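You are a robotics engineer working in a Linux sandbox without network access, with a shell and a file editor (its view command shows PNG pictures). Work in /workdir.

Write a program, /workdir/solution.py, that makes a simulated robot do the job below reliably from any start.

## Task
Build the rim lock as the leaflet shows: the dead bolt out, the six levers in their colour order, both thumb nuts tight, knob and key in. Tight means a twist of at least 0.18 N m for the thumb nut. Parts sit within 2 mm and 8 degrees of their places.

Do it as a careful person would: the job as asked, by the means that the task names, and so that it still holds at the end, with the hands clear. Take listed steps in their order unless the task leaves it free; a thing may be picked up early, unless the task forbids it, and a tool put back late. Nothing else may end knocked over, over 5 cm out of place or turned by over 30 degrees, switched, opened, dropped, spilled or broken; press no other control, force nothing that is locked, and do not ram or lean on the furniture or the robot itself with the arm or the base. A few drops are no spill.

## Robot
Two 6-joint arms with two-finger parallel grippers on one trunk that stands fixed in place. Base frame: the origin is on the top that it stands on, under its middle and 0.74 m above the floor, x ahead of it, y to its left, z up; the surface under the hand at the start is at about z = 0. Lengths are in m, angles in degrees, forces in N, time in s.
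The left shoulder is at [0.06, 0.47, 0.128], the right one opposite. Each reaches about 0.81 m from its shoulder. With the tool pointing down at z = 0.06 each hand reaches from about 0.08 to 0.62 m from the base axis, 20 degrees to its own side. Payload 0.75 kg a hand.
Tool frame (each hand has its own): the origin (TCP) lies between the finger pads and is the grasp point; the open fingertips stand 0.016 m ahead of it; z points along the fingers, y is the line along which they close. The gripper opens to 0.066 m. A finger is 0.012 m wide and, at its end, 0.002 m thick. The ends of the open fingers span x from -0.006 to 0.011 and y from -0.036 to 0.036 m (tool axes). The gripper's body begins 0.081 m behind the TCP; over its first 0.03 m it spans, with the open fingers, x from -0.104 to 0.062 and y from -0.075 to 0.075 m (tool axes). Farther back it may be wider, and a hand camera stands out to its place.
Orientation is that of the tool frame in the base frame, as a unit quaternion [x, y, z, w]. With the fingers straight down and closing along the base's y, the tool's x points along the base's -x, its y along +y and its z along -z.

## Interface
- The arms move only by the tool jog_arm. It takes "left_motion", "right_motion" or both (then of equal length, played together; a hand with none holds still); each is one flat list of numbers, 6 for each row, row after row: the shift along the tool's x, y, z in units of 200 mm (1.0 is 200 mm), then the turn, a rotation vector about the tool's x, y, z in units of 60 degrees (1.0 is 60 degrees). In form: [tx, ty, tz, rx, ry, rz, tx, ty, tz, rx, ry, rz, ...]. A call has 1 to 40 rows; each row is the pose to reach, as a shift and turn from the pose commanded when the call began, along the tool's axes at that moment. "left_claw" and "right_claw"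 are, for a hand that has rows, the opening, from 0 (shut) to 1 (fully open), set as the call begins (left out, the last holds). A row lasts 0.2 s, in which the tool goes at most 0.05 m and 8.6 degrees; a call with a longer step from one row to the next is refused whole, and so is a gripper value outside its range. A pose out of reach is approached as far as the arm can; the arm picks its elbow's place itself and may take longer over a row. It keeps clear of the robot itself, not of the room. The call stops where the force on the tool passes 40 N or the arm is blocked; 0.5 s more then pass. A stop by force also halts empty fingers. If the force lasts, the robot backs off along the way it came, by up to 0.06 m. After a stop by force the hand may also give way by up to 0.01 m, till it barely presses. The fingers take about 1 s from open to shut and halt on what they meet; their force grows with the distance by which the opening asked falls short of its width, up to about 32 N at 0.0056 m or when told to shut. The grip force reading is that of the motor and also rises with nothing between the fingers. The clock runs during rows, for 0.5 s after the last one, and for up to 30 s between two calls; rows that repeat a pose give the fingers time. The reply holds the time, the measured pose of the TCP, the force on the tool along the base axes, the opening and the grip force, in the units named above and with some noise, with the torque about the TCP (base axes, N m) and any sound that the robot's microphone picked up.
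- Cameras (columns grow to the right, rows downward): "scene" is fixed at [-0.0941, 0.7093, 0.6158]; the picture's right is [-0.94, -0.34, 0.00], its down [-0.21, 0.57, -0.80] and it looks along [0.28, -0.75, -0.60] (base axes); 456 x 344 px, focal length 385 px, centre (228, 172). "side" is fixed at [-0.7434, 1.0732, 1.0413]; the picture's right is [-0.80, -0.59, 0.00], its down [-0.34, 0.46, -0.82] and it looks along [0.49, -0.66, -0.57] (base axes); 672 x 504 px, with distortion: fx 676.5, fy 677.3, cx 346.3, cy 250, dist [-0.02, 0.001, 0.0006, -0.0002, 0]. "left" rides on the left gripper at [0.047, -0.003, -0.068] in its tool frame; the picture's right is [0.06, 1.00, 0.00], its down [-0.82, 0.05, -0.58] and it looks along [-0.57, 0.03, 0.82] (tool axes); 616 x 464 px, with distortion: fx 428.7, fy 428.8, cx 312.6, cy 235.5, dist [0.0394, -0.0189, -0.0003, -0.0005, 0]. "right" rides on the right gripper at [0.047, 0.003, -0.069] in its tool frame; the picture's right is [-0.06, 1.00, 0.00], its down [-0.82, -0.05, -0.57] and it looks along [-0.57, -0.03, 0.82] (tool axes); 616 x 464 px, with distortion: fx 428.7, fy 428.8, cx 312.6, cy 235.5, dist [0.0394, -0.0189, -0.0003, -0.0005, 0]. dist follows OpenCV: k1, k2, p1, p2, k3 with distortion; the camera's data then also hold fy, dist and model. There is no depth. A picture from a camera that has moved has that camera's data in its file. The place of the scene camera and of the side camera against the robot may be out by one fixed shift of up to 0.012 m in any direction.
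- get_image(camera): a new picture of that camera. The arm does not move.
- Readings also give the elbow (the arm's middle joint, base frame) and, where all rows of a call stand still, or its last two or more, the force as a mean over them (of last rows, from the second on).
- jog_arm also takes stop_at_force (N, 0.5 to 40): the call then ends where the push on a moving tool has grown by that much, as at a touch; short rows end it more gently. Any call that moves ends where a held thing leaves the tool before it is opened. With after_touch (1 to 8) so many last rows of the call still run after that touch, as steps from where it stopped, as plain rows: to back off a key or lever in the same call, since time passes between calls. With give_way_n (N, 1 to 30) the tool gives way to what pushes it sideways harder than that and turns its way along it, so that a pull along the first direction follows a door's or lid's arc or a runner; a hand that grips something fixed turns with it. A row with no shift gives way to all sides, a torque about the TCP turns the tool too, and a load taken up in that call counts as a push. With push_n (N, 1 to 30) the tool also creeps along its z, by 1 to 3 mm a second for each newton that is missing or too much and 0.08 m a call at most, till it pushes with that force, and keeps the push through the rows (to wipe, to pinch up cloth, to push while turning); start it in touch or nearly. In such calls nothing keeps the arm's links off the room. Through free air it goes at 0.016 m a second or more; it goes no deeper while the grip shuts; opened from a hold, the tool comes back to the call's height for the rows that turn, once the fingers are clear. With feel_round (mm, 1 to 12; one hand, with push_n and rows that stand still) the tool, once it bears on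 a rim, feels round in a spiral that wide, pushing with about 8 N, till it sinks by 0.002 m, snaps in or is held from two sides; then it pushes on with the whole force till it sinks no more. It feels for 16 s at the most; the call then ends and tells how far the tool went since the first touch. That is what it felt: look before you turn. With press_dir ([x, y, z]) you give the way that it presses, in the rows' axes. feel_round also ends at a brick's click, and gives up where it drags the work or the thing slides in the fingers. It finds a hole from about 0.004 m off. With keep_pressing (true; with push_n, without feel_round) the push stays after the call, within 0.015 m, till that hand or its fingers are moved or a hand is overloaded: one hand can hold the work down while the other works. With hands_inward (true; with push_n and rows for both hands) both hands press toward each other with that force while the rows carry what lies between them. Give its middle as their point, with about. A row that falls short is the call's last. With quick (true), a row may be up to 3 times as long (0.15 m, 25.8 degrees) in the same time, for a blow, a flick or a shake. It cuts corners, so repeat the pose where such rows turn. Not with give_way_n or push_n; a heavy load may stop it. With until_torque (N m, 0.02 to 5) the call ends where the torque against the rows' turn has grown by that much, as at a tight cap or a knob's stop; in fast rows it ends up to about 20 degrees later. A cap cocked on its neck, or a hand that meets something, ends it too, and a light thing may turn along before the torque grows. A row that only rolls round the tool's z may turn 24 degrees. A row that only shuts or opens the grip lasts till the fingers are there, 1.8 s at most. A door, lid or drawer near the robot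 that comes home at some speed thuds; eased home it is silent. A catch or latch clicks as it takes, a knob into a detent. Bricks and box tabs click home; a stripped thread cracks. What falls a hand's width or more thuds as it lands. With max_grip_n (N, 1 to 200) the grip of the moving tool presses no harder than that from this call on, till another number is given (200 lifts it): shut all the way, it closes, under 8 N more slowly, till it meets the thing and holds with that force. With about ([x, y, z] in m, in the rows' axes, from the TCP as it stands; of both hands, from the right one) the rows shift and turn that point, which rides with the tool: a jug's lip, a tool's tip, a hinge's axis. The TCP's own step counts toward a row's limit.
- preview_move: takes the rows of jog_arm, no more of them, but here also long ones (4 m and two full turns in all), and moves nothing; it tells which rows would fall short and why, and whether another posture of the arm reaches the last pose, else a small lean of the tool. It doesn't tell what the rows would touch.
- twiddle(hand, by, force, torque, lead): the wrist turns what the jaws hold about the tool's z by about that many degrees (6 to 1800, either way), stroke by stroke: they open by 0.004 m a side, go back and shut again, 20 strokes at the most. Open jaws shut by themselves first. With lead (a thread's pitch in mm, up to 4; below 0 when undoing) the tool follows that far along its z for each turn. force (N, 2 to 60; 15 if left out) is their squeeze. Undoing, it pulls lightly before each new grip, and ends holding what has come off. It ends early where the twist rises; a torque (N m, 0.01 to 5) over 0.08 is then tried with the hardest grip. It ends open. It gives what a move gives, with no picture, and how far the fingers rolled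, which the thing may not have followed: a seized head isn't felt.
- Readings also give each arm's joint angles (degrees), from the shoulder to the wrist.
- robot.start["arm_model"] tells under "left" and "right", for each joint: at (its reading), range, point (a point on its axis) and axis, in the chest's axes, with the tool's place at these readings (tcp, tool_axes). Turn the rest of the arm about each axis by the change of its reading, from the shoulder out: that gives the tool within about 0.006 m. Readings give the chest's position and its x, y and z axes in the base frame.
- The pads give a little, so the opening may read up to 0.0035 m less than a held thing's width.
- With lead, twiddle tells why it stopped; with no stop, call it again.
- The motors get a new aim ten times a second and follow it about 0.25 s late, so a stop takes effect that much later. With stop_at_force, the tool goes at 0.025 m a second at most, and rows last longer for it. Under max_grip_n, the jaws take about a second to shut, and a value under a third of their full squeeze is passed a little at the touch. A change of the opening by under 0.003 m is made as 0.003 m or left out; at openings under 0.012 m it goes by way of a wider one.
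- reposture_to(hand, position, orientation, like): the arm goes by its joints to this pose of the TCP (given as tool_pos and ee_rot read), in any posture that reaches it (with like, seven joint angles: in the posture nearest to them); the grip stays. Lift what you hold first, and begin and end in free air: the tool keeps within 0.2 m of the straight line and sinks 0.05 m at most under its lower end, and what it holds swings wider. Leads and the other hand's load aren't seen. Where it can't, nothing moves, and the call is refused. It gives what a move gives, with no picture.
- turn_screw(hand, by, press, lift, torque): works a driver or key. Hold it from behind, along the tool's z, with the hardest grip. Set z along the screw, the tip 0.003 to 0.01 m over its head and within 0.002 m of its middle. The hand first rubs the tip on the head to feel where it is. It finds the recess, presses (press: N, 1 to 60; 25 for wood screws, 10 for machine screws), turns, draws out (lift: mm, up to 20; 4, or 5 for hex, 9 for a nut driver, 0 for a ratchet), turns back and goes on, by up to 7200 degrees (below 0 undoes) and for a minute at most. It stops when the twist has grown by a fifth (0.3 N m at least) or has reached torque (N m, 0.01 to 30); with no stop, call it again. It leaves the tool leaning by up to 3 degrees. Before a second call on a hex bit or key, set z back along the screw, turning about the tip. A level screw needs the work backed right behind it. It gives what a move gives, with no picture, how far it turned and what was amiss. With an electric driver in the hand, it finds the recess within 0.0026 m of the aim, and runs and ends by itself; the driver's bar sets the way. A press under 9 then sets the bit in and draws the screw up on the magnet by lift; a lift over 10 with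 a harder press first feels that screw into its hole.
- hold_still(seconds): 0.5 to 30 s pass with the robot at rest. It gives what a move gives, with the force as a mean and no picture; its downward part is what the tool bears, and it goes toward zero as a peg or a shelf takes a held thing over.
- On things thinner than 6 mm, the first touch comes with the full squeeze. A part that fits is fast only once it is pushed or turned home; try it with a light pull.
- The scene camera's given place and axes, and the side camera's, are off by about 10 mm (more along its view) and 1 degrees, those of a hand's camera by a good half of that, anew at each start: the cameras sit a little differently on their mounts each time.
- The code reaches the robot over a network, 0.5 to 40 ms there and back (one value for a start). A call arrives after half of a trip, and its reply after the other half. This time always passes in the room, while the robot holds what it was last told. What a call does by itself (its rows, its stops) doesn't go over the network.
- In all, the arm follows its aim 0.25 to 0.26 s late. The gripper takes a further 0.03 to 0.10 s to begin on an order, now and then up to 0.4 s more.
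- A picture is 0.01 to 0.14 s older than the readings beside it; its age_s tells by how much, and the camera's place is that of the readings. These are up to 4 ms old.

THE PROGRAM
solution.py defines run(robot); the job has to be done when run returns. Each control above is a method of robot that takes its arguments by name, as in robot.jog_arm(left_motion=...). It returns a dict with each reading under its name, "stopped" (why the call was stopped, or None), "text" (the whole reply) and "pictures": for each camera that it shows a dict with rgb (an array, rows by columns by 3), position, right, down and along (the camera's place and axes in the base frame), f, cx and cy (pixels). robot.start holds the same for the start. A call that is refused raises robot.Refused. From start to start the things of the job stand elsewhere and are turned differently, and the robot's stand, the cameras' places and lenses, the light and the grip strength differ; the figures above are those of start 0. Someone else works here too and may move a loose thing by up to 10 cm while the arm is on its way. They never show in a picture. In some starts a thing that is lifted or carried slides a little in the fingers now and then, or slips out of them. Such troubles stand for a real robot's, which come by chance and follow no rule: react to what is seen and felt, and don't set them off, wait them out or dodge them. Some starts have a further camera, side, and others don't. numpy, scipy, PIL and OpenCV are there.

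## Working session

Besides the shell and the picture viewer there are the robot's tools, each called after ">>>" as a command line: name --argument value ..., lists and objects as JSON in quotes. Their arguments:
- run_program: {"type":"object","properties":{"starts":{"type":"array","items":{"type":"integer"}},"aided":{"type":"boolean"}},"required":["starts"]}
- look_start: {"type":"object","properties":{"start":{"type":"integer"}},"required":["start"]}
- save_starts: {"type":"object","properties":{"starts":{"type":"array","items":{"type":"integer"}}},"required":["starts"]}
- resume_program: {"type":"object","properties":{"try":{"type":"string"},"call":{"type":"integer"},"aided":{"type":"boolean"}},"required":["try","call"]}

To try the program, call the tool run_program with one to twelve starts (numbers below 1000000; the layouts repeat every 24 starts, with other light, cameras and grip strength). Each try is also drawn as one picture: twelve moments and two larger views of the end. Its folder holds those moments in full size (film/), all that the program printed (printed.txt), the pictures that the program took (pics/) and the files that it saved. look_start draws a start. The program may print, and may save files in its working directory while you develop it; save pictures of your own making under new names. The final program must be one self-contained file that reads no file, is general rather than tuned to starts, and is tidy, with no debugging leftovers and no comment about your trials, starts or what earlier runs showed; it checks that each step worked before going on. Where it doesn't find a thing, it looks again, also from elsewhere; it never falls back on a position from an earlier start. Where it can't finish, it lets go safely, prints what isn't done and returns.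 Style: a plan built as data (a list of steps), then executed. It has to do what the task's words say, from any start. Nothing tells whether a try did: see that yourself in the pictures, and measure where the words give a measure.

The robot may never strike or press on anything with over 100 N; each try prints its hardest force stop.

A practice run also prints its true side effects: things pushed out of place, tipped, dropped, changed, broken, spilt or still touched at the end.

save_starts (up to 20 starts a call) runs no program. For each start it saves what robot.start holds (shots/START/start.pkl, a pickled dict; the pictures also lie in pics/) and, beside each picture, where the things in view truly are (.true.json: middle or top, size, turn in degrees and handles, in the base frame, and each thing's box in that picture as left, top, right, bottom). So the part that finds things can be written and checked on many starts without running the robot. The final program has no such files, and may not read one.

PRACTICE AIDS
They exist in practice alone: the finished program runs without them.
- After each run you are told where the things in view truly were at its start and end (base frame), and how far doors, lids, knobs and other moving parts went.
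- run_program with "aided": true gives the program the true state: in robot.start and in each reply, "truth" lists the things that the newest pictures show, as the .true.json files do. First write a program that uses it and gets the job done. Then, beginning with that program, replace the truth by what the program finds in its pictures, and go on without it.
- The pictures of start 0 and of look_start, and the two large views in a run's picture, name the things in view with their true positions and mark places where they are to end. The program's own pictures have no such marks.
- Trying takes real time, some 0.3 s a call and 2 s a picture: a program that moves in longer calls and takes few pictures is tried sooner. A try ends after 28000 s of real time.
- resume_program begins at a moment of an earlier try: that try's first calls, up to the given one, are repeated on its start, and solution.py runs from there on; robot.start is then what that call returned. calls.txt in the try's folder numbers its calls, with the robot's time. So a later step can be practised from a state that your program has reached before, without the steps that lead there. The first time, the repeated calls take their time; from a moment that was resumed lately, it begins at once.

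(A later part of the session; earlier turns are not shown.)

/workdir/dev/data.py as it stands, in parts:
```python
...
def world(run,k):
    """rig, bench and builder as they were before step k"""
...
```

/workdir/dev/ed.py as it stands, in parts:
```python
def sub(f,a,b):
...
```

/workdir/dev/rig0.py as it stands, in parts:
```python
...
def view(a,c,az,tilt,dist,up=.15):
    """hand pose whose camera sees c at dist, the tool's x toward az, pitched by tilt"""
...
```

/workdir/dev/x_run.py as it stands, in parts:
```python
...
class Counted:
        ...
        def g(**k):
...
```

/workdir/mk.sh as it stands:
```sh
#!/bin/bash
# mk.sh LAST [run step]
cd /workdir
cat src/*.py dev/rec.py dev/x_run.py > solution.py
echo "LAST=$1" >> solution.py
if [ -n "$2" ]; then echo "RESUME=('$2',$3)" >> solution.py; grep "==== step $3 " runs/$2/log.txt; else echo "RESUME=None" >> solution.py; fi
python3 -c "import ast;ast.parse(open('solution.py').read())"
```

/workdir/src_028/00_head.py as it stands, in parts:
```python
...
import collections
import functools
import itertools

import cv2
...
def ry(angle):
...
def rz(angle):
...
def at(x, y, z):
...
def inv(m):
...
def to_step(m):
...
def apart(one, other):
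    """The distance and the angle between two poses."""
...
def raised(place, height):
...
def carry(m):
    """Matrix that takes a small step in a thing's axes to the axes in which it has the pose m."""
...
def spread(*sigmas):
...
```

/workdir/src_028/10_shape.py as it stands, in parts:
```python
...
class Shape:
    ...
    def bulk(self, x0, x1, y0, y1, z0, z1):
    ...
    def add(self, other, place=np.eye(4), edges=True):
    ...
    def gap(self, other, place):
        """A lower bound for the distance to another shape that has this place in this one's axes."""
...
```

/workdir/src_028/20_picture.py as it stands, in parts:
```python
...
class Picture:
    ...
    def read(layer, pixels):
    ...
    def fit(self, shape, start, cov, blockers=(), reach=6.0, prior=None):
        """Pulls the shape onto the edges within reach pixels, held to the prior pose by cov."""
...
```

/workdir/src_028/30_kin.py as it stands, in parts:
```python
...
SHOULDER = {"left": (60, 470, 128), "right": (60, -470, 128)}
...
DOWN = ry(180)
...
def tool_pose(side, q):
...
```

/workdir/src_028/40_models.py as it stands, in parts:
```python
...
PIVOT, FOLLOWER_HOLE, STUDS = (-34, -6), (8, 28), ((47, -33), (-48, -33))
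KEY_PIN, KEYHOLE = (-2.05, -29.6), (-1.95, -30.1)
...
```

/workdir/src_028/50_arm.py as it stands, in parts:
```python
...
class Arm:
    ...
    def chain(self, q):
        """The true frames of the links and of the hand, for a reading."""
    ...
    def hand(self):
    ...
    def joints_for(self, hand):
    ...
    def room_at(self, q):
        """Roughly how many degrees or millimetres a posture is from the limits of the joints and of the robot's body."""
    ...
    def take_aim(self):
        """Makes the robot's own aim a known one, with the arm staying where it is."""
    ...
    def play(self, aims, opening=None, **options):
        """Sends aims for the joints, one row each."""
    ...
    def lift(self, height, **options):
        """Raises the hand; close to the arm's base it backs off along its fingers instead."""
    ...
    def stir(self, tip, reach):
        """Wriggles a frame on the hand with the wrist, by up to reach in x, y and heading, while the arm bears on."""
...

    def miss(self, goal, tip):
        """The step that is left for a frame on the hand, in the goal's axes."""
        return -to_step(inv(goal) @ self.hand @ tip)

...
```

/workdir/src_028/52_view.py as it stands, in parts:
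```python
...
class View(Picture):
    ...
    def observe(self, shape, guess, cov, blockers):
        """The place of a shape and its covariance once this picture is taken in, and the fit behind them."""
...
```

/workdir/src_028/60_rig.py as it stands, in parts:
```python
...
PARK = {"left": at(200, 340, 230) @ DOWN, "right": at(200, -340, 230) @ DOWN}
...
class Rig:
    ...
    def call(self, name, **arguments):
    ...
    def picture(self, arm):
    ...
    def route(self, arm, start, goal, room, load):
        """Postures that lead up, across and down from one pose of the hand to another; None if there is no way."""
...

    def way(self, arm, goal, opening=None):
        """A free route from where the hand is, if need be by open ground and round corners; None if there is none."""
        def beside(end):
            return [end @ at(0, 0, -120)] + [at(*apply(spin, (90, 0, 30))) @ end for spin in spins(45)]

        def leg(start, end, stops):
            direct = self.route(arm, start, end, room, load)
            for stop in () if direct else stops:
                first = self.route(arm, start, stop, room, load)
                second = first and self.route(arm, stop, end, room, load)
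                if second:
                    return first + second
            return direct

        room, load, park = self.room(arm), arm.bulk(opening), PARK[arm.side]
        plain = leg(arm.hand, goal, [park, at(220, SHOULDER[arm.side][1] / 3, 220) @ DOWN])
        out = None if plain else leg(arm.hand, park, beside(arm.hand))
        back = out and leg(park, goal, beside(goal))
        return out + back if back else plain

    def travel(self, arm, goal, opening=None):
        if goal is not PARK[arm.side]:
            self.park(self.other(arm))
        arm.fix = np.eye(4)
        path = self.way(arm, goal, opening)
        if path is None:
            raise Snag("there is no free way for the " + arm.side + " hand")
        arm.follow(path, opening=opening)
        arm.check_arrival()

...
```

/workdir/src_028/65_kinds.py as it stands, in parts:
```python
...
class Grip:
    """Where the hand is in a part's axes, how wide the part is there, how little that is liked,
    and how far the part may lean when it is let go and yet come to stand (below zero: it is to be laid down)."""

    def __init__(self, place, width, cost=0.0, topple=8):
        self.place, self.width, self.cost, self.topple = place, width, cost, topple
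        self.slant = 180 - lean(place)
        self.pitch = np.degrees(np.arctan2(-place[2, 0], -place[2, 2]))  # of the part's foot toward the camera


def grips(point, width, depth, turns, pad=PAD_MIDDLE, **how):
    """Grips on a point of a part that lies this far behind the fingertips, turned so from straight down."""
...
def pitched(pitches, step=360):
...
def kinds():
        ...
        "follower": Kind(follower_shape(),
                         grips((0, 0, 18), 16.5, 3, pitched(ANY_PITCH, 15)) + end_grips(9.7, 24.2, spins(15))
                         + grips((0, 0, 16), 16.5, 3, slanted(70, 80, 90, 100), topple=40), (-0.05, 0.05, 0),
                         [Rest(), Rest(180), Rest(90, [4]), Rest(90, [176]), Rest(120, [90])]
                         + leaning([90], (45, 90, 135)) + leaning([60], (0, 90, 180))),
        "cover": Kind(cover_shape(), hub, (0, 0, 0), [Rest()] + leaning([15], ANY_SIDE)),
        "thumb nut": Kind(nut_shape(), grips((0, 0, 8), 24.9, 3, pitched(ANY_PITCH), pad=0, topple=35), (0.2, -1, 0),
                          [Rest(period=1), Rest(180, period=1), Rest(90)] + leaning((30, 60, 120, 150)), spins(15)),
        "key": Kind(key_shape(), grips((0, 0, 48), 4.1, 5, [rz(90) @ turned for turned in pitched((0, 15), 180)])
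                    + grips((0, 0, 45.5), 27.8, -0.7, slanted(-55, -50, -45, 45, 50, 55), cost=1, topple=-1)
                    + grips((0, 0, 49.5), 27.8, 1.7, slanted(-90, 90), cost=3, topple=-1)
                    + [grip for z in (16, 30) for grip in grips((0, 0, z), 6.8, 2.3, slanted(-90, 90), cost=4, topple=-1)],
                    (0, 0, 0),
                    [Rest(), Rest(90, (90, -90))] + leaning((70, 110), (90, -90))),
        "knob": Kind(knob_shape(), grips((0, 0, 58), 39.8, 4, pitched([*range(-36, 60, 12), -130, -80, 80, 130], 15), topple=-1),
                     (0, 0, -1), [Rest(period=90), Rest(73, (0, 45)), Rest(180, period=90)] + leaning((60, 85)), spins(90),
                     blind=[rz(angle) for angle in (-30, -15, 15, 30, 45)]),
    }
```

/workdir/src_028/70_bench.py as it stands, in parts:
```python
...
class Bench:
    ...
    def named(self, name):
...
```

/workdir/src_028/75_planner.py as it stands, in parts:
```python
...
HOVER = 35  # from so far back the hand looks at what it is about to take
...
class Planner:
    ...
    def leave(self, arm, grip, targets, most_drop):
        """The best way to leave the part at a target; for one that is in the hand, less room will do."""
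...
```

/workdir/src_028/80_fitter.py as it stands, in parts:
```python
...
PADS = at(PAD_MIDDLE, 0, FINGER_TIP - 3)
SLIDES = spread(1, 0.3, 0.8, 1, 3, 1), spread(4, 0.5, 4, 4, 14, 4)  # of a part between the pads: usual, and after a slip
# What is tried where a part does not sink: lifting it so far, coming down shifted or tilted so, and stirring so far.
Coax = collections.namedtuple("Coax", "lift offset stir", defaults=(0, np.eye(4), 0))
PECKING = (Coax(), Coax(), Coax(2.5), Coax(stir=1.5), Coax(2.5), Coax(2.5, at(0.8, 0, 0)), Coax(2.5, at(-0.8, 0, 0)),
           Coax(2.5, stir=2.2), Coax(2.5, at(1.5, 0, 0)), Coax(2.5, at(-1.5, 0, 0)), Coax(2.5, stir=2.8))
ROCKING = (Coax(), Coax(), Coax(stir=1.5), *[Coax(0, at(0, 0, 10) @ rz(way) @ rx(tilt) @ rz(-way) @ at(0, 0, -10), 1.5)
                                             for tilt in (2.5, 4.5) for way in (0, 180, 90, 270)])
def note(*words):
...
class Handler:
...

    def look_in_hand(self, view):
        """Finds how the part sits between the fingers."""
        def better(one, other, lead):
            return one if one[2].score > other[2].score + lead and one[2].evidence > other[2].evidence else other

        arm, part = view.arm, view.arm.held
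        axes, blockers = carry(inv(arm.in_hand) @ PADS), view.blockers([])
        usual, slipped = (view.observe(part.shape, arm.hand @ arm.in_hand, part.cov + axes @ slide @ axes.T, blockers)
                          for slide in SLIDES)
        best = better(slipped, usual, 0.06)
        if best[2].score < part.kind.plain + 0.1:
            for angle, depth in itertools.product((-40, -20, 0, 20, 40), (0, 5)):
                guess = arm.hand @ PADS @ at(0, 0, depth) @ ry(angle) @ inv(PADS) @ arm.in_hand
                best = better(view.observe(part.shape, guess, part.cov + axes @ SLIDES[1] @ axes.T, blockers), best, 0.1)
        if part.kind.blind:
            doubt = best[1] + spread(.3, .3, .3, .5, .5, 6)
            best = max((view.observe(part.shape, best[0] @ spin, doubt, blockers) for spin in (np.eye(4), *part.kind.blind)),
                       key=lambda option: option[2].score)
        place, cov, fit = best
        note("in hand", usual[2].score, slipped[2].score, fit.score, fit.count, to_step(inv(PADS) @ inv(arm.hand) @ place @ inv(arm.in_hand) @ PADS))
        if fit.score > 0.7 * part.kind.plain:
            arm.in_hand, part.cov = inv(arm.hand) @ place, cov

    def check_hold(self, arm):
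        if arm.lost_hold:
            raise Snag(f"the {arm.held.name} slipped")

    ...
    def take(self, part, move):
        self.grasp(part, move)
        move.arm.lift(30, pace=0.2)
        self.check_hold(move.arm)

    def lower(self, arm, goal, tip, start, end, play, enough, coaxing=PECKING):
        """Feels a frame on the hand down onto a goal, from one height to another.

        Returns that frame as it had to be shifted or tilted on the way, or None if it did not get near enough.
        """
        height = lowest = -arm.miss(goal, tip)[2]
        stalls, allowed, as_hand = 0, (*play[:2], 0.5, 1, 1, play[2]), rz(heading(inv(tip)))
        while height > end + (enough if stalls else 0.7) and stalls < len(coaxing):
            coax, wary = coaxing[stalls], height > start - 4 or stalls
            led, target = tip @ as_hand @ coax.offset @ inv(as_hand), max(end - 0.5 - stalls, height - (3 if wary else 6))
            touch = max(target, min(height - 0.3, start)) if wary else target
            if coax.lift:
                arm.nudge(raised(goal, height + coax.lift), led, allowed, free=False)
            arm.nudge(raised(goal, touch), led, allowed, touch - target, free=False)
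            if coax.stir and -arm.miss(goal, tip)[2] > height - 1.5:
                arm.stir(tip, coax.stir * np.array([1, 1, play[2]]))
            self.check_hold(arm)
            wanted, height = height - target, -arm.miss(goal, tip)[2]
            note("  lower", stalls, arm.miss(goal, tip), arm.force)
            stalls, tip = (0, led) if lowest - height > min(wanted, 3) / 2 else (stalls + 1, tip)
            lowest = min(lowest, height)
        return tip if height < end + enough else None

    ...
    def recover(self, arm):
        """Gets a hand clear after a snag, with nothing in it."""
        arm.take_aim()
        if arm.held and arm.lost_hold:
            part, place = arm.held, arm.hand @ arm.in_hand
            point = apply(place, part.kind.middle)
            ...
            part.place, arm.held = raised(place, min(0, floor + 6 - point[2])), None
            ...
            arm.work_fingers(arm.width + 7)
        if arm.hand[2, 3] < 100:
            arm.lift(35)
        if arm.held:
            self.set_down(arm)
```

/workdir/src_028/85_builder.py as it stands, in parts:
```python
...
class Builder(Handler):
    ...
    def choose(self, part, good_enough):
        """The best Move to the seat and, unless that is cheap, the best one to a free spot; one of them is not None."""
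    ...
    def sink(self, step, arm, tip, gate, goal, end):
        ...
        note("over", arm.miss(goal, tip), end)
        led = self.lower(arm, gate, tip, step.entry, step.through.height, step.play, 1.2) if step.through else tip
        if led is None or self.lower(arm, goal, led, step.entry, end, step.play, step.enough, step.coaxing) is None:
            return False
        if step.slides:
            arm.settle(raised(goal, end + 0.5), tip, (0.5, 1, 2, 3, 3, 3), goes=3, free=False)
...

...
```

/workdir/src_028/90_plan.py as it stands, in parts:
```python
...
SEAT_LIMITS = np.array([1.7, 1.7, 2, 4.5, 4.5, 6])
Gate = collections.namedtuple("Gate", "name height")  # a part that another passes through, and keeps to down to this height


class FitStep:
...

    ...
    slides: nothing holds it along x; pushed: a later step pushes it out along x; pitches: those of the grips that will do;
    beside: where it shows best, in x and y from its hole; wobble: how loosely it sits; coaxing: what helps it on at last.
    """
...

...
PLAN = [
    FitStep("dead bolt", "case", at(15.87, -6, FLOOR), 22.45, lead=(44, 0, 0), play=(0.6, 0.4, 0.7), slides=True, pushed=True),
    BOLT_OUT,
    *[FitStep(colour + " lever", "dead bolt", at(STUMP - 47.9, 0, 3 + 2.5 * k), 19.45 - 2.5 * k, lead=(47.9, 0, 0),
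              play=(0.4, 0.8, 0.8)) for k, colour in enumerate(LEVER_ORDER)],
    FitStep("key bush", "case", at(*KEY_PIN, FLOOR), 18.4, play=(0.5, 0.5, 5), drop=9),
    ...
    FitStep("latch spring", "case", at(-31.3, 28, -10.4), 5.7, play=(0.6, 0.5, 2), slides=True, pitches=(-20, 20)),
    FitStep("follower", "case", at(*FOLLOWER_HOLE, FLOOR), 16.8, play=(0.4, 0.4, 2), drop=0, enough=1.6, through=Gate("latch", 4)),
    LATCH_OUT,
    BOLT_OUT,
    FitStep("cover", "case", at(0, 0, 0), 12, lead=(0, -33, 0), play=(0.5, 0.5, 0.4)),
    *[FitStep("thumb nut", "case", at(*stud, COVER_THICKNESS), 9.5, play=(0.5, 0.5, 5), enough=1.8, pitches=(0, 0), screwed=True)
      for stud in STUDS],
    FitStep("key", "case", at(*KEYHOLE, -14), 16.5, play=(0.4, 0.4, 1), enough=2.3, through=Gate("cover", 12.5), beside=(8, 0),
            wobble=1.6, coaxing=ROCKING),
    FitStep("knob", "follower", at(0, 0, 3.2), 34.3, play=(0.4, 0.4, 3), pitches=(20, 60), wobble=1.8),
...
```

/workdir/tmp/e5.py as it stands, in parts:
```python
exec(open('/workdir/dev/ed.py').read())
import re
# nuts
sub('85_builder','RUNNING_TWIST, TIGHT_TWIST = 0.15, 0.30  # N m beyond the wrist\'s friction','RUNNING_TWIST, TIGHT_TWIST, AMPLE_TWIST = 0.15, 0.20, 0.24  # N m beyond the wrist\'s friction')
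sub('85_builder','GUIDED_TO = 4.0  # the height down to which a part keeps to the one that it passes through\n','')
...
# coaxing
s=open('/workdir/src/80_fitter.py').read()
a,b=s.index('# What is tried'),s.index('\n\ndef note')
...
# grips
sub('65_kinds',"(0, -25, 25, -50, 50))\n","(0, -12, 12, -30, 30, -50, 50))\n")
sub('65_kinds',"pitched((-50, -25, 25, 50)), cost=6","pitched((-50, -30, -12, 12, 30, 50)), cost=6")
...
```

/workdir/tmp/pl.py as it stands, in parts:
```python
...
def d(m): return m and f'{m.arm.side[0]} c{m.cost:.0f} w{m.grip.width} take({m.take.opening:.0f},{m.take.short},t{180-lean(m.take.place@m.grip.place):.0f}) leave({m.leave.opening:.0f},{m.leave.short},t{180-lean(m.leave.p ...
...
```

```bash
cd /workdir && cat > tmp/e7.py <<'E'
exec(open('/workdir/dev/ed.py').read())
sub('00_head','import functools\n','import functools\nimport heapq\n')
sub('50_arm','''    def miss(self, goal, tip):''','''    def feel(self, reach):
        """Has the robot feel round for a hole under what the hand holds, and press that down into it."""
        self.rig.call("jog_arm", push_n=5, feel_round=reach, press_dir=(-tool_pose(self.side, self.aim)[2, :3]).tolist(),
                      **{self.side + "_motion": [0.0] * 18})
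        self.take_aim()

    def miss(self, goal, tip):''')
s=open('src/60_rig.py').read();a=s.index('    def way(self');b=s.index('    def travel(')
open('src/60_rig.py','w').write(s[:a]+'''    def way_out(self, arm, hand, room, load):
        """Postures that shift the hand out of a tight spot step by step, and then park it; None if there are none."""
        least, park, seen, queue = min(3, room.gap(load, hand)), PARK[arm.side], set(), [(0, [(0, 0, 0)])]
        while queue and len(seen) < 700:
            shifts = heapq.heappop(queue)[1]
            rest = self.route(arm, at(*shifts[-1]) @ hand, park, room, load)
            if rest:
                return [arm.joints_for(at(*shift) @ hand) for shift in shifts] + rest
            for shift in set(itertools.product(*[(s - 12, s, s + 12) for s in shifts[-1]])) - seen:
                seen.add(shift)
                there = at(*shift) @ hand
                if arm.room_at(arm.joints_for(there)) > 1 and (gap := room.gap(load, there)) > least:
                    heapq.heappush(queue, (0.3 * apart(there, park)[0] - min(gap, 40), shifts + [shift]))
        return None

    def way(self, arm, goal, opening=None):
        """A free route from where the hand is, if need be by open ground and round corners; None if there is none."""
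        room, load = self.room(arm), arm.bulk(opening)
        path = self.route(arm, arm.hand, goal, room, load)
        for stop in PARK[arm.side], at(220, SHOULDER[arm.side][1] / 3, 220) @ DOWN:
            first = not path and self.route(arm, arm.hand, stop, room, load)
            second = first and self.route(arm, stop, goal, room, load)
            path = first + second if second else path
        back = not path and self.way_out(arm, goal, room, load)
        out = back and self.way_out(arm, arm.hand, room, load)
        return out + back[::-1] if out else path

'''+s[b:])
sub('65_kinds','''    and how far the part may lean when it is let go and yet come to stand (below zero: it is to be laid down)."""

    def __init__(self, place, width, cost=0.0, topple=8):
        self.place, self.width, self.cost, self.topple = place, width, cost, topple
''','''    and how far the part may lean when it is let go and yet come to stand (below zero: it is to be laid down)."""

    def __init__(self, place, width, cost=0.0, topple=8, edgewise=False):
        self.place, self.width, self.cost, self.topple = place, width, cost, topple
        self.edgewise = edgewise  # held by its faces, the part cannot swing, but hardly shows against the lock
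''')
sub('65_kinds','''grips((0, 0, 48), 4.1, 5, [rz(90) @ turned for turned in pitched((0, 15), 180)])
''','''grips((0, 0, 48), 4.1, 5, [rz(-90), rz(-90) @ ry(15)], edgewise=True)
                    + grips((0, 0, 48), 4.1, 5, [rz(90), rz(90) @ ry(15)], cost=1, edgewise=True)
''')
sub('80_fitter','''# What is tried where a part does not sink: lifting it so far, coming down shifted or tilted so, and stirring so far.
Coax = collections.namedtuple("Coax", "lift offset stir", defaults=(0, np.eye(4), 0))
''','''CLAMPED = spread(0.3, 0.3, 0.3, 1, 0.4, 1)  # the same for a part that is held by its faces
# What is tried where a part does not sink: lifting it so far, coming down shifted or tilted so, stirring or feeling so far.
Coax = collections.namedtuple("Coax", "lift offset stir feel", defaults=(0, np.eye(4), 0, 0))
FEELING = Coax(), Coax(), Coax(feel=3), Coax(2.5), Coax(2.5, feel=4), Coax(2.5, at(1.5, 0, 0)), Coax(2.5, at(-1.5, 0, 0), feel=4)
''')
sub('80_fitter','''    def look_in_hand(self, view):
        """Finds how the part sits between the fingers."""
''','''    def see_held(self, view, slide, moved=np.eye(4)):
        """Observes the part in the hand, as moved about the pads and with a doubt of how it slid."""
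        arm, axes = view.arm, carry(inv(view.arm.in_hand) @ PADS)
        guess = arm.hand @ PADS @ moved @ inv(PADS) @ arm.in_hand
        return view.observe(arm.held.shape, guess, arm.held.cov + axes @ slide @ axes.T, view.blockers([]))

    def believe_held(self, arm, place, cov, fit):
        note("in hand", fit.score, fit.count, to_step(inv(PADS) @ inv(arm.hand) @ place @ inv(arm.in_hand) @ PADS))
        if fit.score > 0.7 * arm.held.kind.plain:
            arm.in_hand, arm.held.cov = inv(arm.hand) @ place, cov

    def look_in_hand(self, view):
        """Finds how the part sits between the fingers."""
''')
sub('80_fitter','''        arm, part = view.arm, view.arm.held
        axes, blockers = carry(inv(arm.in_hand) @ PADS), view.blockers([])
        usual, slipped = (view.observe(part.shape, arm.hand @ arm.in_hand, part.cov + axes @ slide @ axes.T, blockers)
                          for slide in SLIDES)
        best = better(slipped, usual, 0.06)
''','''        part = view.arm.held
        if part.grip.edgewise:
            return
        best = better(self.see_held(view, SLIDES[1]), self.see_held(view, SLIDES[0]), 0.06)
''')
sub('80_fitter','''                guess = arm.hand @ PADS @ at(0, 0, depth) @ ry(angle) @ inv(PADS) @ arm.in_hand
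                best = better(view.observe(part.shape, guess, part.cov + axes @ SLIDES[1] @ axes.T, blockers), best, 0.1)
''','''                best = better(self.see_held(view, SLIDES[1], at(0, 0, depth) @ ry(angle)), best, 0.1)
''')
sub('80_fitter','''            doubt = best[1] + spread(.3, .3, .3, .5, .5, 6)
''','''            doubt, blockers = best[1] + spread(.3, .3, .3, .5, .5, 6), view.blockers([])
''')
s=open('src/80_fitter.py').read();a=s.index('        place, cov, fit = best\n');b=s.index('    def check_hold')
open('src/80_fitter.py','w').write(s[:a]+'        self.believe_held(view.arm, *best)\n\n'+s[b:])
sub('80_fitter','''        self.check_hold(move.arm)
''','''        self.check_hold(move.arm)
        if move.grip.edgewise:
            self.believe_held(move.arm, *self.see_held(self.rig.picture(move.arm), CLAMPED))
''')
sub('80_fitter','''            if coax.stir and -arm.miss(goal, tip)[2] > height - 1.5:
                arm.stir(tip, coax.stir * np.array([1, 1, play[2]]))
''','''            stuck = -arm.miss(goal, tip)[2] > min(height, lowest) - 1.5
            if stuck and coax.stir:
                arm.stir(tip, coax.stir * np.array([1, 1, min(play[2], 2.5)]))
            if stuck and coax.feel:
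                arm.feel(coax.feel)
''')
sub('80_fitter','min(height, lowest) - 1.5','lowest - 1.5')
sub('80_fitter','''        if arm.hand[2, 3] < 100:
            arm.lift(35)
''','''        if arm.hand[2, 3] < 100 and self.rig.things[0].shape.gap(arm.bulk(), raised(arm.hand, 35)) > 3:
            arm.lift(35)
''')
sub('85_builder','''        led = self.lower(arm, gate, tip, step.entry, step.through.height, step.play, 1.2) if step.through else tip
        if led is None or self.lower(arm, goal, led, step.entry, end, step.play, step.enough, step.coaxing) is None:
            return False
''','''        led, coaxing = tip, step.coaxing if arm.held.grip.slant < 20 else PECKING
        if step.through:
            led = self.lower(arm, gate, tip, step.entry, step.through.height, step.play, 1.2, coaxing)
            coaxing = step.through.coaxing
        if led is None or self.lower(arm, goal, led, step.entry, end, step.play, step.enough, coaxing) is None:
            return False
''')
sub('90_plan','''Gate = collections.namedtuple("Gate", "name height")  # a part that another passes through, and keeps to down to this height
''','''# A part that another passes through, the height down to which that keeps to it, and what helps it on from there.
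Gate = collections.namedtuple("Gate", "name height coaxing")
''')
sub('90_plan','coaxing: what helps it on at last.','coaxing: what helps it in.')
sub('90_plan','''play=(0.4, 0.4, 2), drop=0, enough=1.6, through=Gate("latch", 4)),''','''play=(0.4, 0.4, 2), drop=0, enough=1.6,
            through=Gate("latch", 4, PECKING)),''')
sub('90_plan','''pitches=(0, 0), screwed=True)
      for stud in STUDS],''','''pitches=(0, 0), screwed=True,
              coaxing=FEELING) for stud in STUDS],''')
sub('90_plan','''at(*KEYHOLE, -14), 16.5, play=(0.4, 0.4, 1), enough=2.3, through=Gate("cover", 12.5), beside=(8, 0),
            wobble=1.6, coaxing=ROCKING),''','''at(*KEYHOLE, -13.4), 15.9, play=(0.4, 0.4, 1), enough=1.8, through=Gate("cover", 12, ROCKING),
            beside=(8, 0), wobble=1.6, coaxing=FEELING),''')
E
python3 tmp/e7.py; cat > tmp/t7.py <<'E'
exec(open('/workdir/tmp/pl.py').read().split("if __name__")[0])
import time
print([(inv(g.place)[:3,1].round(1),round(g.pitch),g.cost) for g in kinds()['key'].grips[:4]])
rig,bench,b=world('028_start46',8);part=bench.named('key bush')[0];part.step,part.base=PLAN[8],bench.case
for xy in [(-83,-21),(-79,-21),(-75,-15),(-70,0)]:
  part.place=at(*xy,0);part.tried=[]
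  for k in range(2):
    for a in rig.arms: a.q=a.joints_for(PARK[a.side]);a.width=66;a.held=None
    try: m,asd=b.choose(part,12)
    except Snag as e: print(xy,e);break
    print(xy,d(m),d(asd));m=m if m and not(asd and asd.cost<m.cost) else asd;arm=m.arm
    H=m.take.place@m.grip.place;part.tried.append((arm,H))
    t=time.time();p=rig.way(arm,H@at(0,0,-HOVER),m.take.opening);room=rig.room(arm);print('  in',p and len(p),round(time.time()-t,1),p and np.round([room.gap(arm.bulk(),arm.chain(q)[-1]) for q in p]))
    arm.q=arm.joints_for(raised(H,30));arm.width=13;arm.held=part;arm.in_hand=inv(m.grip.place);room=rig.room(arm)
    t=time.time();p=rig.way(arm,raised(m.leave.place,30)@m.grip.place);print('  out',p and len(p),round(time.time()-t,1),p and np.round([room.gap(arm.bulk(),arm.chain(q)[-1]) for q in p]));arm.held=None
E
python3 tmp/t7.py; grep -n "key bush" runs/0*_start22/log.txt runs/0*_start46/log.txt | grep "truth\|inspect" | head -12
```

```text
[(array([-1., -0., -0.]), 0, 0.0), (array([-1. , -0. ,  0.3]), 15, 0.0), (array([ 1., -0., -0.]), 0, 1), (array([ 1. , -0. , -0.3]), 15, 1)]
(-83, -21) r c8 w13.9 take(28,2,t30) leave(20,3,t30,l0) None
  in 13 2.4 [76. 76. 76. 76. 76. 76. 20. 23. 26. 25. 18. 11.  4.]
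  out 11 1.4 [10. 20. 25. 30. 30. 92. 92. 92. 92. 15.  8.]
(-83, -21) r c14 w13.9 take(28,2,t30) leave(20,3,t30,l0) r c14 w13.9 take(28,2,t30) leave(20,0,t18,l12)
  in 13 1.3 [76. 76. 76. 76. 76. 76. 20. 23. 26. 25. 18. 11.  4.]
  out 11 0.9 [10. 20. 25. 30. 30. 92. 92. 92. 92. 15.  8.]
(-79, -21) r c7 w13.9 take(28,2,t20) leave(20,1.5,t20,l0) None
  in 14 1.6 [76. 76. 76. 76. 76. 76. 18. 19. 21. 22. 23. 17.  9.  6.]
  out 12 1.0 [ 8. 14. 16. 22. 28. 28. 92. 92. 92. 92. 14.  8.]
(-79, -21) r c13 w13.9 take(28,2,t20) leave(20,1.5,t20,l0) r c12 w13.9 take(28,2,t20) leave(20,0,t8,l12)
  in 14 1.5 [76. 76. 76. 76. 76. 76. 18. 19. 21. 22. 23. 17.  9.  6.]
  out 13 1.1 [ 8. 14. 16. 22. 28. 28. 92. 92. 92. 92. 55. 42. 30.]
(-75, -15) there is no way to take the key bush
(-70, 0) there is no way to take the key bush
runs/025_start22/log.txt:30:[74 p30] inspect key bush 1 False False
runs/025_start22/log.txt:31:[76 p31] inspect key bush 2 0.81 [-82.72 -19.64  -1.88   1.57   1.22   0.5 ]
runs/026_start22/log.txt:30:[74 p30] inspect key bush 1 False False
runs/026_start22/log.txt:31:[76 p31] inspect key bush 2 0.86 [-83.07 -20.63  -1.21   1.67   0.85   6.64]
runs/026_start22/log.txt:35:[84 p32] inspect key bush 1 False False
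runs/026_start22/log.txt:36:[86 p33] inspect key bush 2 0.84 [-83.05 -20.28  -1.53   1.37   1.07   5.69]
runs/026_start22/log.txt:40:[94 p34] inspect key bush 1 False False
runs/026_start22/log.txt:41:[96 p35] inspect key bush 2 0.84 [-82.98 -20.43  -1.42   1.39   1.08   0.78]
runs/026_start22/log.txt:62:  truth key bush [0.147, 0.008, 0.016] 141.0 0
runs/026_start22/log.txt:187:  truth key bush [0.147, 0.008, 0.016] 141.0 0
runs/027_start46/log.txt:172:[243 p50] inspect key bush 0 False False
runs/027_start46/log.txt:173:[243 p50] inspect key bush 0 False False
```

```bash
cd /workdir && ./mk.sh 99 && echo "SKIP=(0,1,2,3,4,5,6,7,9,10,11,12,13,14,15,20)" >> solution.py
```

```text
(no output)
```

>>> run_program --starts '[46,31,26,41,29,16]' --aided true

```text
start 46: the program ran to its end; ended at 790 s after 378 calls; force stops 0; side effects: none; picture: runs/029_start46/film.png
truly, at the start (base frame, m): dead bolt middle [0.274, 0.229, 0.031], turned 103.0 degrees; red-marked lever middle [0.214, -0.206, 0.021], turned 79.0 degrees; white-marked lever middle [0.253, -0.313, 0.021], turned 79.0 degrees; blue-marked lever middle [0.157, -0.195, 0.021], turned 79.0 degrees; black-marked lever middle [0.196, -0.302, 0.021], turned 79.0 degrees; green-marked lever middle [0.271, -0.217, 0.021], turned 79.0 degrees; purple-marked lever middle [0.139, -0.291, 0.021], turned 79.0 degrees; latch bolt middle [0.219, 0.217, 0.029], turned 103.0 degrees; knob follower middle [0.068, 0.275, 0.012], turned 139.0 degrees; rim lock cover middle [0.018, -0.197, 0.03], turned 82.0 degrees; door knob middle [-0.035, 0.272, 0.034], turned -150.0 degrees; pipe key middle [0.152, 0.232, 0.042], turned 103.0 degrees; thumb nut middle [0.244, 0.083, 0.007],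 turned -42.0 degrees; thumb nut middle [-0.065, 0.188, 0.007], turned 178.0 degrees; bolt board middle [0.211, 0.251, 0.025], turned 103.0 degrees; lever board middle [0.209, -0.245, 0.011], turned 79.0 degrees
truly, at the end (base frame, m): dead bolt middle [0.274, 0.229, 0.031], turned 103.0 degrees; red-marked lever middle [0.214, -0.206, 0.021], turned 79.0 degrees; white-marked lever middle [0.253, -0.313, 0.021], turned 79.0 degrees; blue-marked lever middle [0.157, -0.195, 0.021], turned 79.0 degrees; black-marked lever middle [0.196, -0.302, 0.021], turned 79.0 degrees; green-marked lever middle [0.271, -0.217, 0.021], turned 79.0 degrees; purple-marked lever middle [0.139, -0.291, 0.021], turned 79.0 degrees; key bush middle [0.147, 0.008, 0.016], turned 156.0 degrees; latch bolt middle [0.219, 0.217, 0.029], turned 103.0 degrees; knob follower middle [0.068, 0.275, 0.012], turned 139.0 degrees; rim lock cover middle [0.117, 0.01, 0.041], turned 90.0 degrees; door knob middle [-0.035, 0.272, 0.034], turned -150.0 degrees; pipe key middle [0.147, 0.008, 0.05], turned 90.0 degrees; thumb nut middle [0.15, 0.057, 0.042], turned -71.0 degrees; thumb nut middle [0.15, -0.038, 0.042], turned -166.0 degrees; bolt board middle [0.211, 0.251, 0.025], turned 103.0 degrees
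key bush: the arm could not follow its way

start 31: the program ran to its end; ended at 665 s after 378 calls; force stops 0; side effects: none; picture: runs/029_start31/film.png
truly, at the start (base frame, m): dead bolt middle [0.069, -0.201, 0.031], turned -95.0 degrees; red-marked lever middle [0.092, 0.188, 0.021], turned -77.0 degrees; white-marked lever middle [0.013, 0.27, 0.021], turned -77.0 degrees; blue-marked lever middle [0.149, 0.202, 0.021], turned -77.0 degrees; black-marked lever middle [0.07, 0.284, 0.021], turned -77.0 degrees; green-marked lever middle [0.036, 0.175, 0.021], turned -77.0 degrees; purple-marked lever middle [0.126, 0.297, 0.021], turned -77.0 degrees; packing washer middle [0.179, -0.307, 0.022], turned -95.0 degrees; key bush middle [0.338, -0.401, 0.005], turned -82.0 degrees; latch bolt middle [0.125, -0.206, 0.029], turned -95.0 degrees; knob follower middle [0.341, -0.207, 0.012], turned 140.0 degrees; latch spring middle [0.061, -0.306, 0.016], turned 175.0 degrees; rim lock cover middle [0.286, 0.183, 0.03], turned -102.0 degrees; door knob middle [0.143, -0.12, 0.018], turned -70.0 degrees; pipe key middle [0.185, -0.24, 0.042], turned -95.0 degrees; thumb nut middle [0.418, -0.237, 0.007], turned 167.0 degrees
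truly, at the end (base frame, m): dead bolt middle [0.069, -0.201, 0.031], turned -95.0 degrees; red-marked lever middle [0.092, 0.188, 0.021], turned -77.0 degrees; white-marked lever middle [0.013, 0.27, 0.021], turned -77.0 degrees; blue-marked lever middle [0.149, 0.202, 0.021], turned -77.0 degrees; black-marked lever middle [0.07, 0.284, 0.021], turned -77.0 degrees; green-marked lever middle [0.036, 0.175, 0.021], turned -77.0 degrees; purple-marked lever middle [0.126, 0.297, 0.021], turned -77.0 degrees; packing washer middle [0.179, -0.307, 0.022], turned -95.0 degrees; key bush middle [0.154, -0.007, 0.016], turned -68.0 degrees; latch bolt middle [0.125, -0.206, 0.029], turned -95.0 degrees; knob follower middle [0.341, -0.207, 0.012], turned 140.0 degrees; latch spring middle [0.061, -0.306, 0.017], turned 175.0 degrees; rim lock cover middle [0.184, -0.01, 0.041], turned -91.0 degrees; door knob middle [0.143, -0.12, 0.018], turned -70.0 degrees; pipe key middle [0.154, -0.008, 0.05], turned -91.0 degrees; thumb nut middle [0.15, -0.057, 0.042], turned 128.0 degrees
thumb nut: the arm was stopped: stopped in row 3 (right hand): the held thing left the tool; the commanded pose is now the measured one

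start 26: the program ran to its end; ended at 655 s after 346 calls; force stops 0; side effects: none; picture: runs/029_start26/film.png
truly, at the start (base frame, m): dead bolt middle [0.02, -0.191, 0.031], turned -93.0 degrees; red-marked lever middle [0.087, 0.204, 0.021], turned -97.0 degrees; white-marked lever middle [0.042, 0.308, 0.021], turned -97.0 degrees; blue-marked lever middle [0.145, 0.197, 0.021], turned -97.0 degrees; black-marked lever middle [0.099, 0.301, 0.021], turned -97.0 degrees; green-marked lever middle [0.029, 0.211, 0.021], turned -97.0 degrees; purple-marked lever middle [0.157, 0.294, 0.021], turned -97.0 degrees; packing washer middle [0.132, -0.295, 0.022], turned -93.0 degrees; key bush middle [0.353, -0.256, 0.005], turned -7.0 degrees; latch bolt middle [0.076, -0.195, 0.029], turned -93.0 degrees; knob follower middle [0.211, -0.398, 0.012], turned 121.0 degrees; latch spring middle [0.014, -0.297, 0.016], turned 177.0 degrees; rim lock cover middle [0.29, 0.251, 0.03], turned -78.0 degrees; door knob middle [0.334, -0.355, 0.034], turned 165.0 degrees; pipe key middle [0.136, -0.229, 0.042], turned -93.0 degrees; thumb nut middle [0.298, 0.033, 0.007], turned 67.0 degrees
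truly, at the end (base frame, m): dead bolt middle [0.02, -0.191, 0.031], turned -93.0 degrees; red-marked lever middle [0.087, 0.204, 0.021], turned -97.0 degrees; white-marked lever middle [0.042, 0.308, 0.021], turned -97.0 degrees; blue-marked lever middle [0.145, 0.197, 0.021], turned -97.0 degrees; black-marked lever middle [0.099, 0.301, 0.021], turned -97.0 degrees; green-marked lever middle [0.029, 0.211, 0.021], turned -97.0 degrees; purple-marked lever middle [0.157, 0.294, 0.021], turned -97.0 degrees; packing washer middle [0.132, -0.295, 0.022], turned -93.0 degrees; key bush middle [0.153, -0.008, 0.016], turned -52.0 degrees; latch bolt middle [0.076, -0.195, 0.029], turned -93.0 degrees; knob follower middle [0.211, -0.398, 0.012], turned 121.0 degrees; latch spring middle [0.014, -0.297, 0.016], turned 177.0 degrees; rim lock cover middle [0.183, -0.01, 0.041], turned -90.0 degrees; door knob middle [0.334, -0.355, 0.034], turned 165.0 degrees; pipe key middle [0.153, -0.008, 0.05], turned -90.0 degrees; thumb nut middle [0.15, 0.038, 0.042], turned 35.0 degrees

start 41: the program ran to its end; ended at 682 s after 370 calls; force stops 0; side effects: none; picture: runs/029_start41/film.png
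truly, at the start (base frame, m): dead bolt middle [0.032, -0.219, 0.031], turned -90.0 degrees; red-marked lever middle [0.082, 0.199, 0.021], turned -85.0 degrees; white-marked lever middle [0.015, 0.291, 0.021], turned -85.0 degrees; blue-marked lever middle [0.14, 0.204, 0.021], turned -85.0 degrees; black-marked lever middle [0.073, 0.296, 0.021], turned -85.0 degrees; green-marked lever middle [0.025, 0.193, 0.021], turned -85.0 degrees; purple-marked lever middle [0.131, 0.302, 0.021], turned -85.0 degrees; packing washer middle [0.149, -0.316, 0.022], turned -90.0 degrees; key bush middle [0.355, -0.071, 0.005], turned -75.0 degrees; latch bolt middle [0.088, -0.22, 0.029], turned -90.0 degrees; knob follower middle [-0.037, -0.318, 0.008], turned 88.0 degrees; latch spring middle [0.032, -0.325, 0.016], turned 180.0 degrees; rim lock cover middle [0.291, 0.251, 0.03], turned -73.0 degrees; door knob middle [0.206, -0.309, 0.034], turned -161.0 degrees; pipe key middle [0.15, -0.249, 0.042], turned -90.0 degrees; thumb nut middle [0.285, -0.075, 0.007], turned -128.0 degrees
truly, at the end (base frame, m): dead bolt middle [0.032, -0.219, 0.031], turned -90.0 degrees; red-marked lever middle [0.082, 0.199, 0.021], turned -85.0 degrees; white-marked lever middle [0.015, 0.291, 0.021], turned -85.0 degrees; blue-marked lever middle [0.14, 0.204, 0.021], turned -85.0 degrees; black-marked lever middle [0.073, 0.296, 0.021], turned -85.0 degrees; green-marked lever middle [0.025, 0.193, 0.021], turned -85.0 degrees; purple-marked lever middle [0.131, 0.302, 0.021], turned -85.0 degrees; packing washer middle [0.149, -0.316, 0.022], turned -90.0 degrees; key bush middle [0.153, -0.008, 0.016], turned -112.0 degrees; latch bolt middle [0.088, -0.22, 0.029], turned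 -90.0 degrees; knob follower middle [-0.037, -0.318, 0.008], turned 88.0 degrees; latch spring middle [0.032, -0.325, 0.017], turned 180.0 degrees; rim lock cover middle [0.183, -0.011, 0.041], turned -90.0 degrees; door knob middle [0.206, -0.309, 0.034], turned -161.0 degrees; pipe key middle [0.153, -0.009, 0.05], turned -91.0 degrees; thumb nut middle [0.15, -0.057, 0.042], turned -131.0 degrees

start 29: the program ran to its end; ended at 686 s after 363 calls; force stops 0; side effects: none; picture: runs/029_start29/film.png
truly, at the start (base frame, m): dead bolt middle [0.042, -0.192, 0.031], turned -101.0 degrees; red-marked lever middle [0.106, 0.196, 0.021], turned -92.0 degrees; white-marked lever middle [0.051, 0.296, 0.021], turned -92.0 degrees; blue-marked lever middle [0.164, 0.194, 0.021], turned -92.0 degrees; black-marked lever middle [0.109, 0.294, 0.021], turned -92.0 degrees; green-marked lever middle [0.048, 0.198, 0.021], turned -92.0 degrees; purple-marked lever middle [0.167, 0.292, 0.021], turned -92.0 degrees; packing washer middle [0.139, -0.31, 0.022], turned -101.0 degrees; key bush middle [0.386, -0.184, 0.005], turned 87.0 degrees; latch bolt middle [0.097, -0.204, 0.029], turned -101.0 degrees; knob follower middle [0.282, -0.353, 0.024], turned 139.0 degrees; latch spring middle [0.022, -0.297, 0.016], turned 169.0 degrees; rim lock cover middle [0.297, 0.209, 0.03], turned -88.0 degrees; door knob middle [0.338, -0.011, 0.034], turned -155.0 degrees; pipe key middle [0.152, -0.245, 0.042], turned -101.0 degrees; thumb nut middle [0.387, -0.288, 0.007], turned 167.0 degrees
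truly, at the end (base frame, m): dead bolt middle [0.042, -0.192, 0.031], turned -101.0 degrees; red-marked lever middle [0.106, 0.196, 0.021], turned -92.0 degrees; white-marked lever middle [0.051, 0.296, 0.021], turned -92.0 degrees; blue-marked lever middle [0.164, 0.194, 0.021], turned -92.0 degrees; black-marked lever middle [0.109, 0.294, 0.021], turned -92.0 degrees; green-marked lever middle [0.048, 0.198, 0.021], turned -92.0 degrees; purple-marked lever middle [0.167, 0.292, 0.021], turned -92.0 degrees; packing washer middle [0.139, -0.31, 0.022], turned -101.0 degrees; key bush middle [0.153, -0.008, 0.016], turned 21.0 degrees; latch bolt middle [0.097, -0.204, 0.029], turned -101.0 degrees; knob follower middle [0.282, -0.353, 0.024], turned 139.0 degrees; latch spring middle [0.022, -0.297, 0.017], turned 169.0 degrees; rim lock cover middle [0.183, -0.01, 0.041], turned -90.0 degrees; door knob middle [0.338, -0.011, 0.034], turned -155.0 degrees; pipe key middle [0.153, -0.008, 0.05], turned -91.0 degrees; thumb nut middle [0.15, 0.038, 0.042], turned -156.0 degrees

start 16: the program ran to its end; ended at 778 s after 397 calls; force stops 0; side effects: none; picture: runs/029_start16/film.png
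truly, at the start (base frame, m): dead bolt middle [0.234, 0.192, 0.031], turned 89.0 degrees; red-marked lever middle [0.213, -0.17, 0.021], turned 95.0 degrees; white-marked lever middle [0.28, -0.262, 0.021], turned 95.0 degrees; blue-marked lever middle [0.156, -0.175, 0.021], turned 95.0 degrees; black-marked lever middle [0.222, -0.268, 0.021], turned 95.0 degrees; green-marked lever middle [0.271, -0.165, 0.021], turned 95.0 degrees; purple-marked lever middle [0.165, -0.273, 0.021], turned 95.0 degrees; packing washer middle [0.117, 0.29, 0.022], turned 89.0 degrees; key bush middle [0.306, 0.244, 0.005], turned 166.0 degrees; latch bolt middle [0.178, 0.193, 0.029], turned 89.0 degrees; knob follower middle [0.038, 0.356, 0.012], turned -179.0 degrees; rim lock cover middle [0.016, -0.249, 0.03], turned 80.0 degrees; pipe key middle [0.116, 0.223, 0.042], turned 89.0 degrees; thumb nut middle [0.15, 0.371, 0.007], turned 24.0 degrees; thumb nut middle [0.017, 0.133, 0.019], turned -169.0 degrees; lever board middle [0.219, -0.209, 0.011], turned 95.0 degrees
truly, at the end (base frame, m): dead bolt middle [0.234, 0.192, 0.031], turned 89.0 degrees; red-marked lever middle [0.213, -0.17, 0.021], turned 95.0 degrees; white-marked lever middle [0.28, -0.262, 0.021], turned 95.0 degrees; blue-marked lever middle [0.156, -0.175, 0.021], turned 95.0 degrees; black-marked lever middle [0.222, -0.268, 0.021], turned 95.0 degrees; green-marked lever middle [0.271, -0.165, 0.021], turned 95.0 degrees; purple-marked lever middle [0.165, -0.273, 0.021], turned 95.0 degrees; packing washer middle [0.117, 0.29, 0.022], turned 89.0 degrees; key bush middle [0.147, 0.008, 0.016], turned 33.0 degrees; latch bolt middle [0.178, 0.193, 0.029], turned 89.0 degrees; knob follower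 middle [0.038, 0.356, 0.012], turned -179.0 degrees; rim lock cover middle [0.116, 0.009, 0.041], turned 90.0 degrees; door knob middle [0.022, -0.091, 0.034], turned 56.0 degrees; pipe key middle [0.146, 0.008, 0.05], turned 90.0 degrees; thumb nut middle [0.15, 0.057, 0.042], turned -2.0 degrees; thumb nut middle [0.149, -0.038, 0.042], turned 167.0 degrees
thumb nut: the arm was stopped: stopped in row 6 (left hand): the held thing left the tool; the commanded pose is now the measured one
```

```bash
cd /workdir && python3 dev/sm.py 029 && wc -l src/*.py && cat mk.sh
```

```text
029_start16 8s1 16s1 17a1<arm was stopped: stopped in row 6 (left hand> 18s1 19s3 END |  cpu 63 real 1138
029_start26 8 16 17 18 19s2 END |  cpu 53 real 896
029_start29 8s2 16 17 18 19s1 END |  cpu 52 real 988
029_start31 8 16 17<arm was stopped: stopped in row 3 (right han> 18 19 END |  cpu 57 real 842
029_start41 8 16s3 17 18 19s1 END |  cpu 67 real 894
029_start46 8<arm could not follow its way> 16 17 18 19 END |  cpu 102 real 1037
   107 src/00_head.py
   133 src/10_shape.py
   131 src/20_picture.py
    63 src/25_chart.py
    55 src/30_kin.py
   202 src/40_models.py
   218 src/50_arm.py
   107 src/52_view.py
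    39 src/55_calib.py
   156 src/60_rig.py
   147 src/65_kinds.py
   331 src/70_bench.py
   148 src/75_planner.py
   215 src/80_fitter.py
   283 src/85_builder.py
    63 src/90_plan.py
    16 src/95_run.py
  2414 total
#!/bin/bash
# mk.sh LAST [run step]
cd /workdir
cat src/*.py dev/rec.py dev/x_run.py > solution.py
echo "LAST=$1" >> solution.py
if [ -n "$2" ]; then echo "RESUME=('$2',$3)" >> solution.py; grep "==== step $3 " runs/$2/log.txt; else echo "RESUME=None" >> solution.py; fi
python3 -c "import ast;ast.parse(open('solution.py').read())"
```

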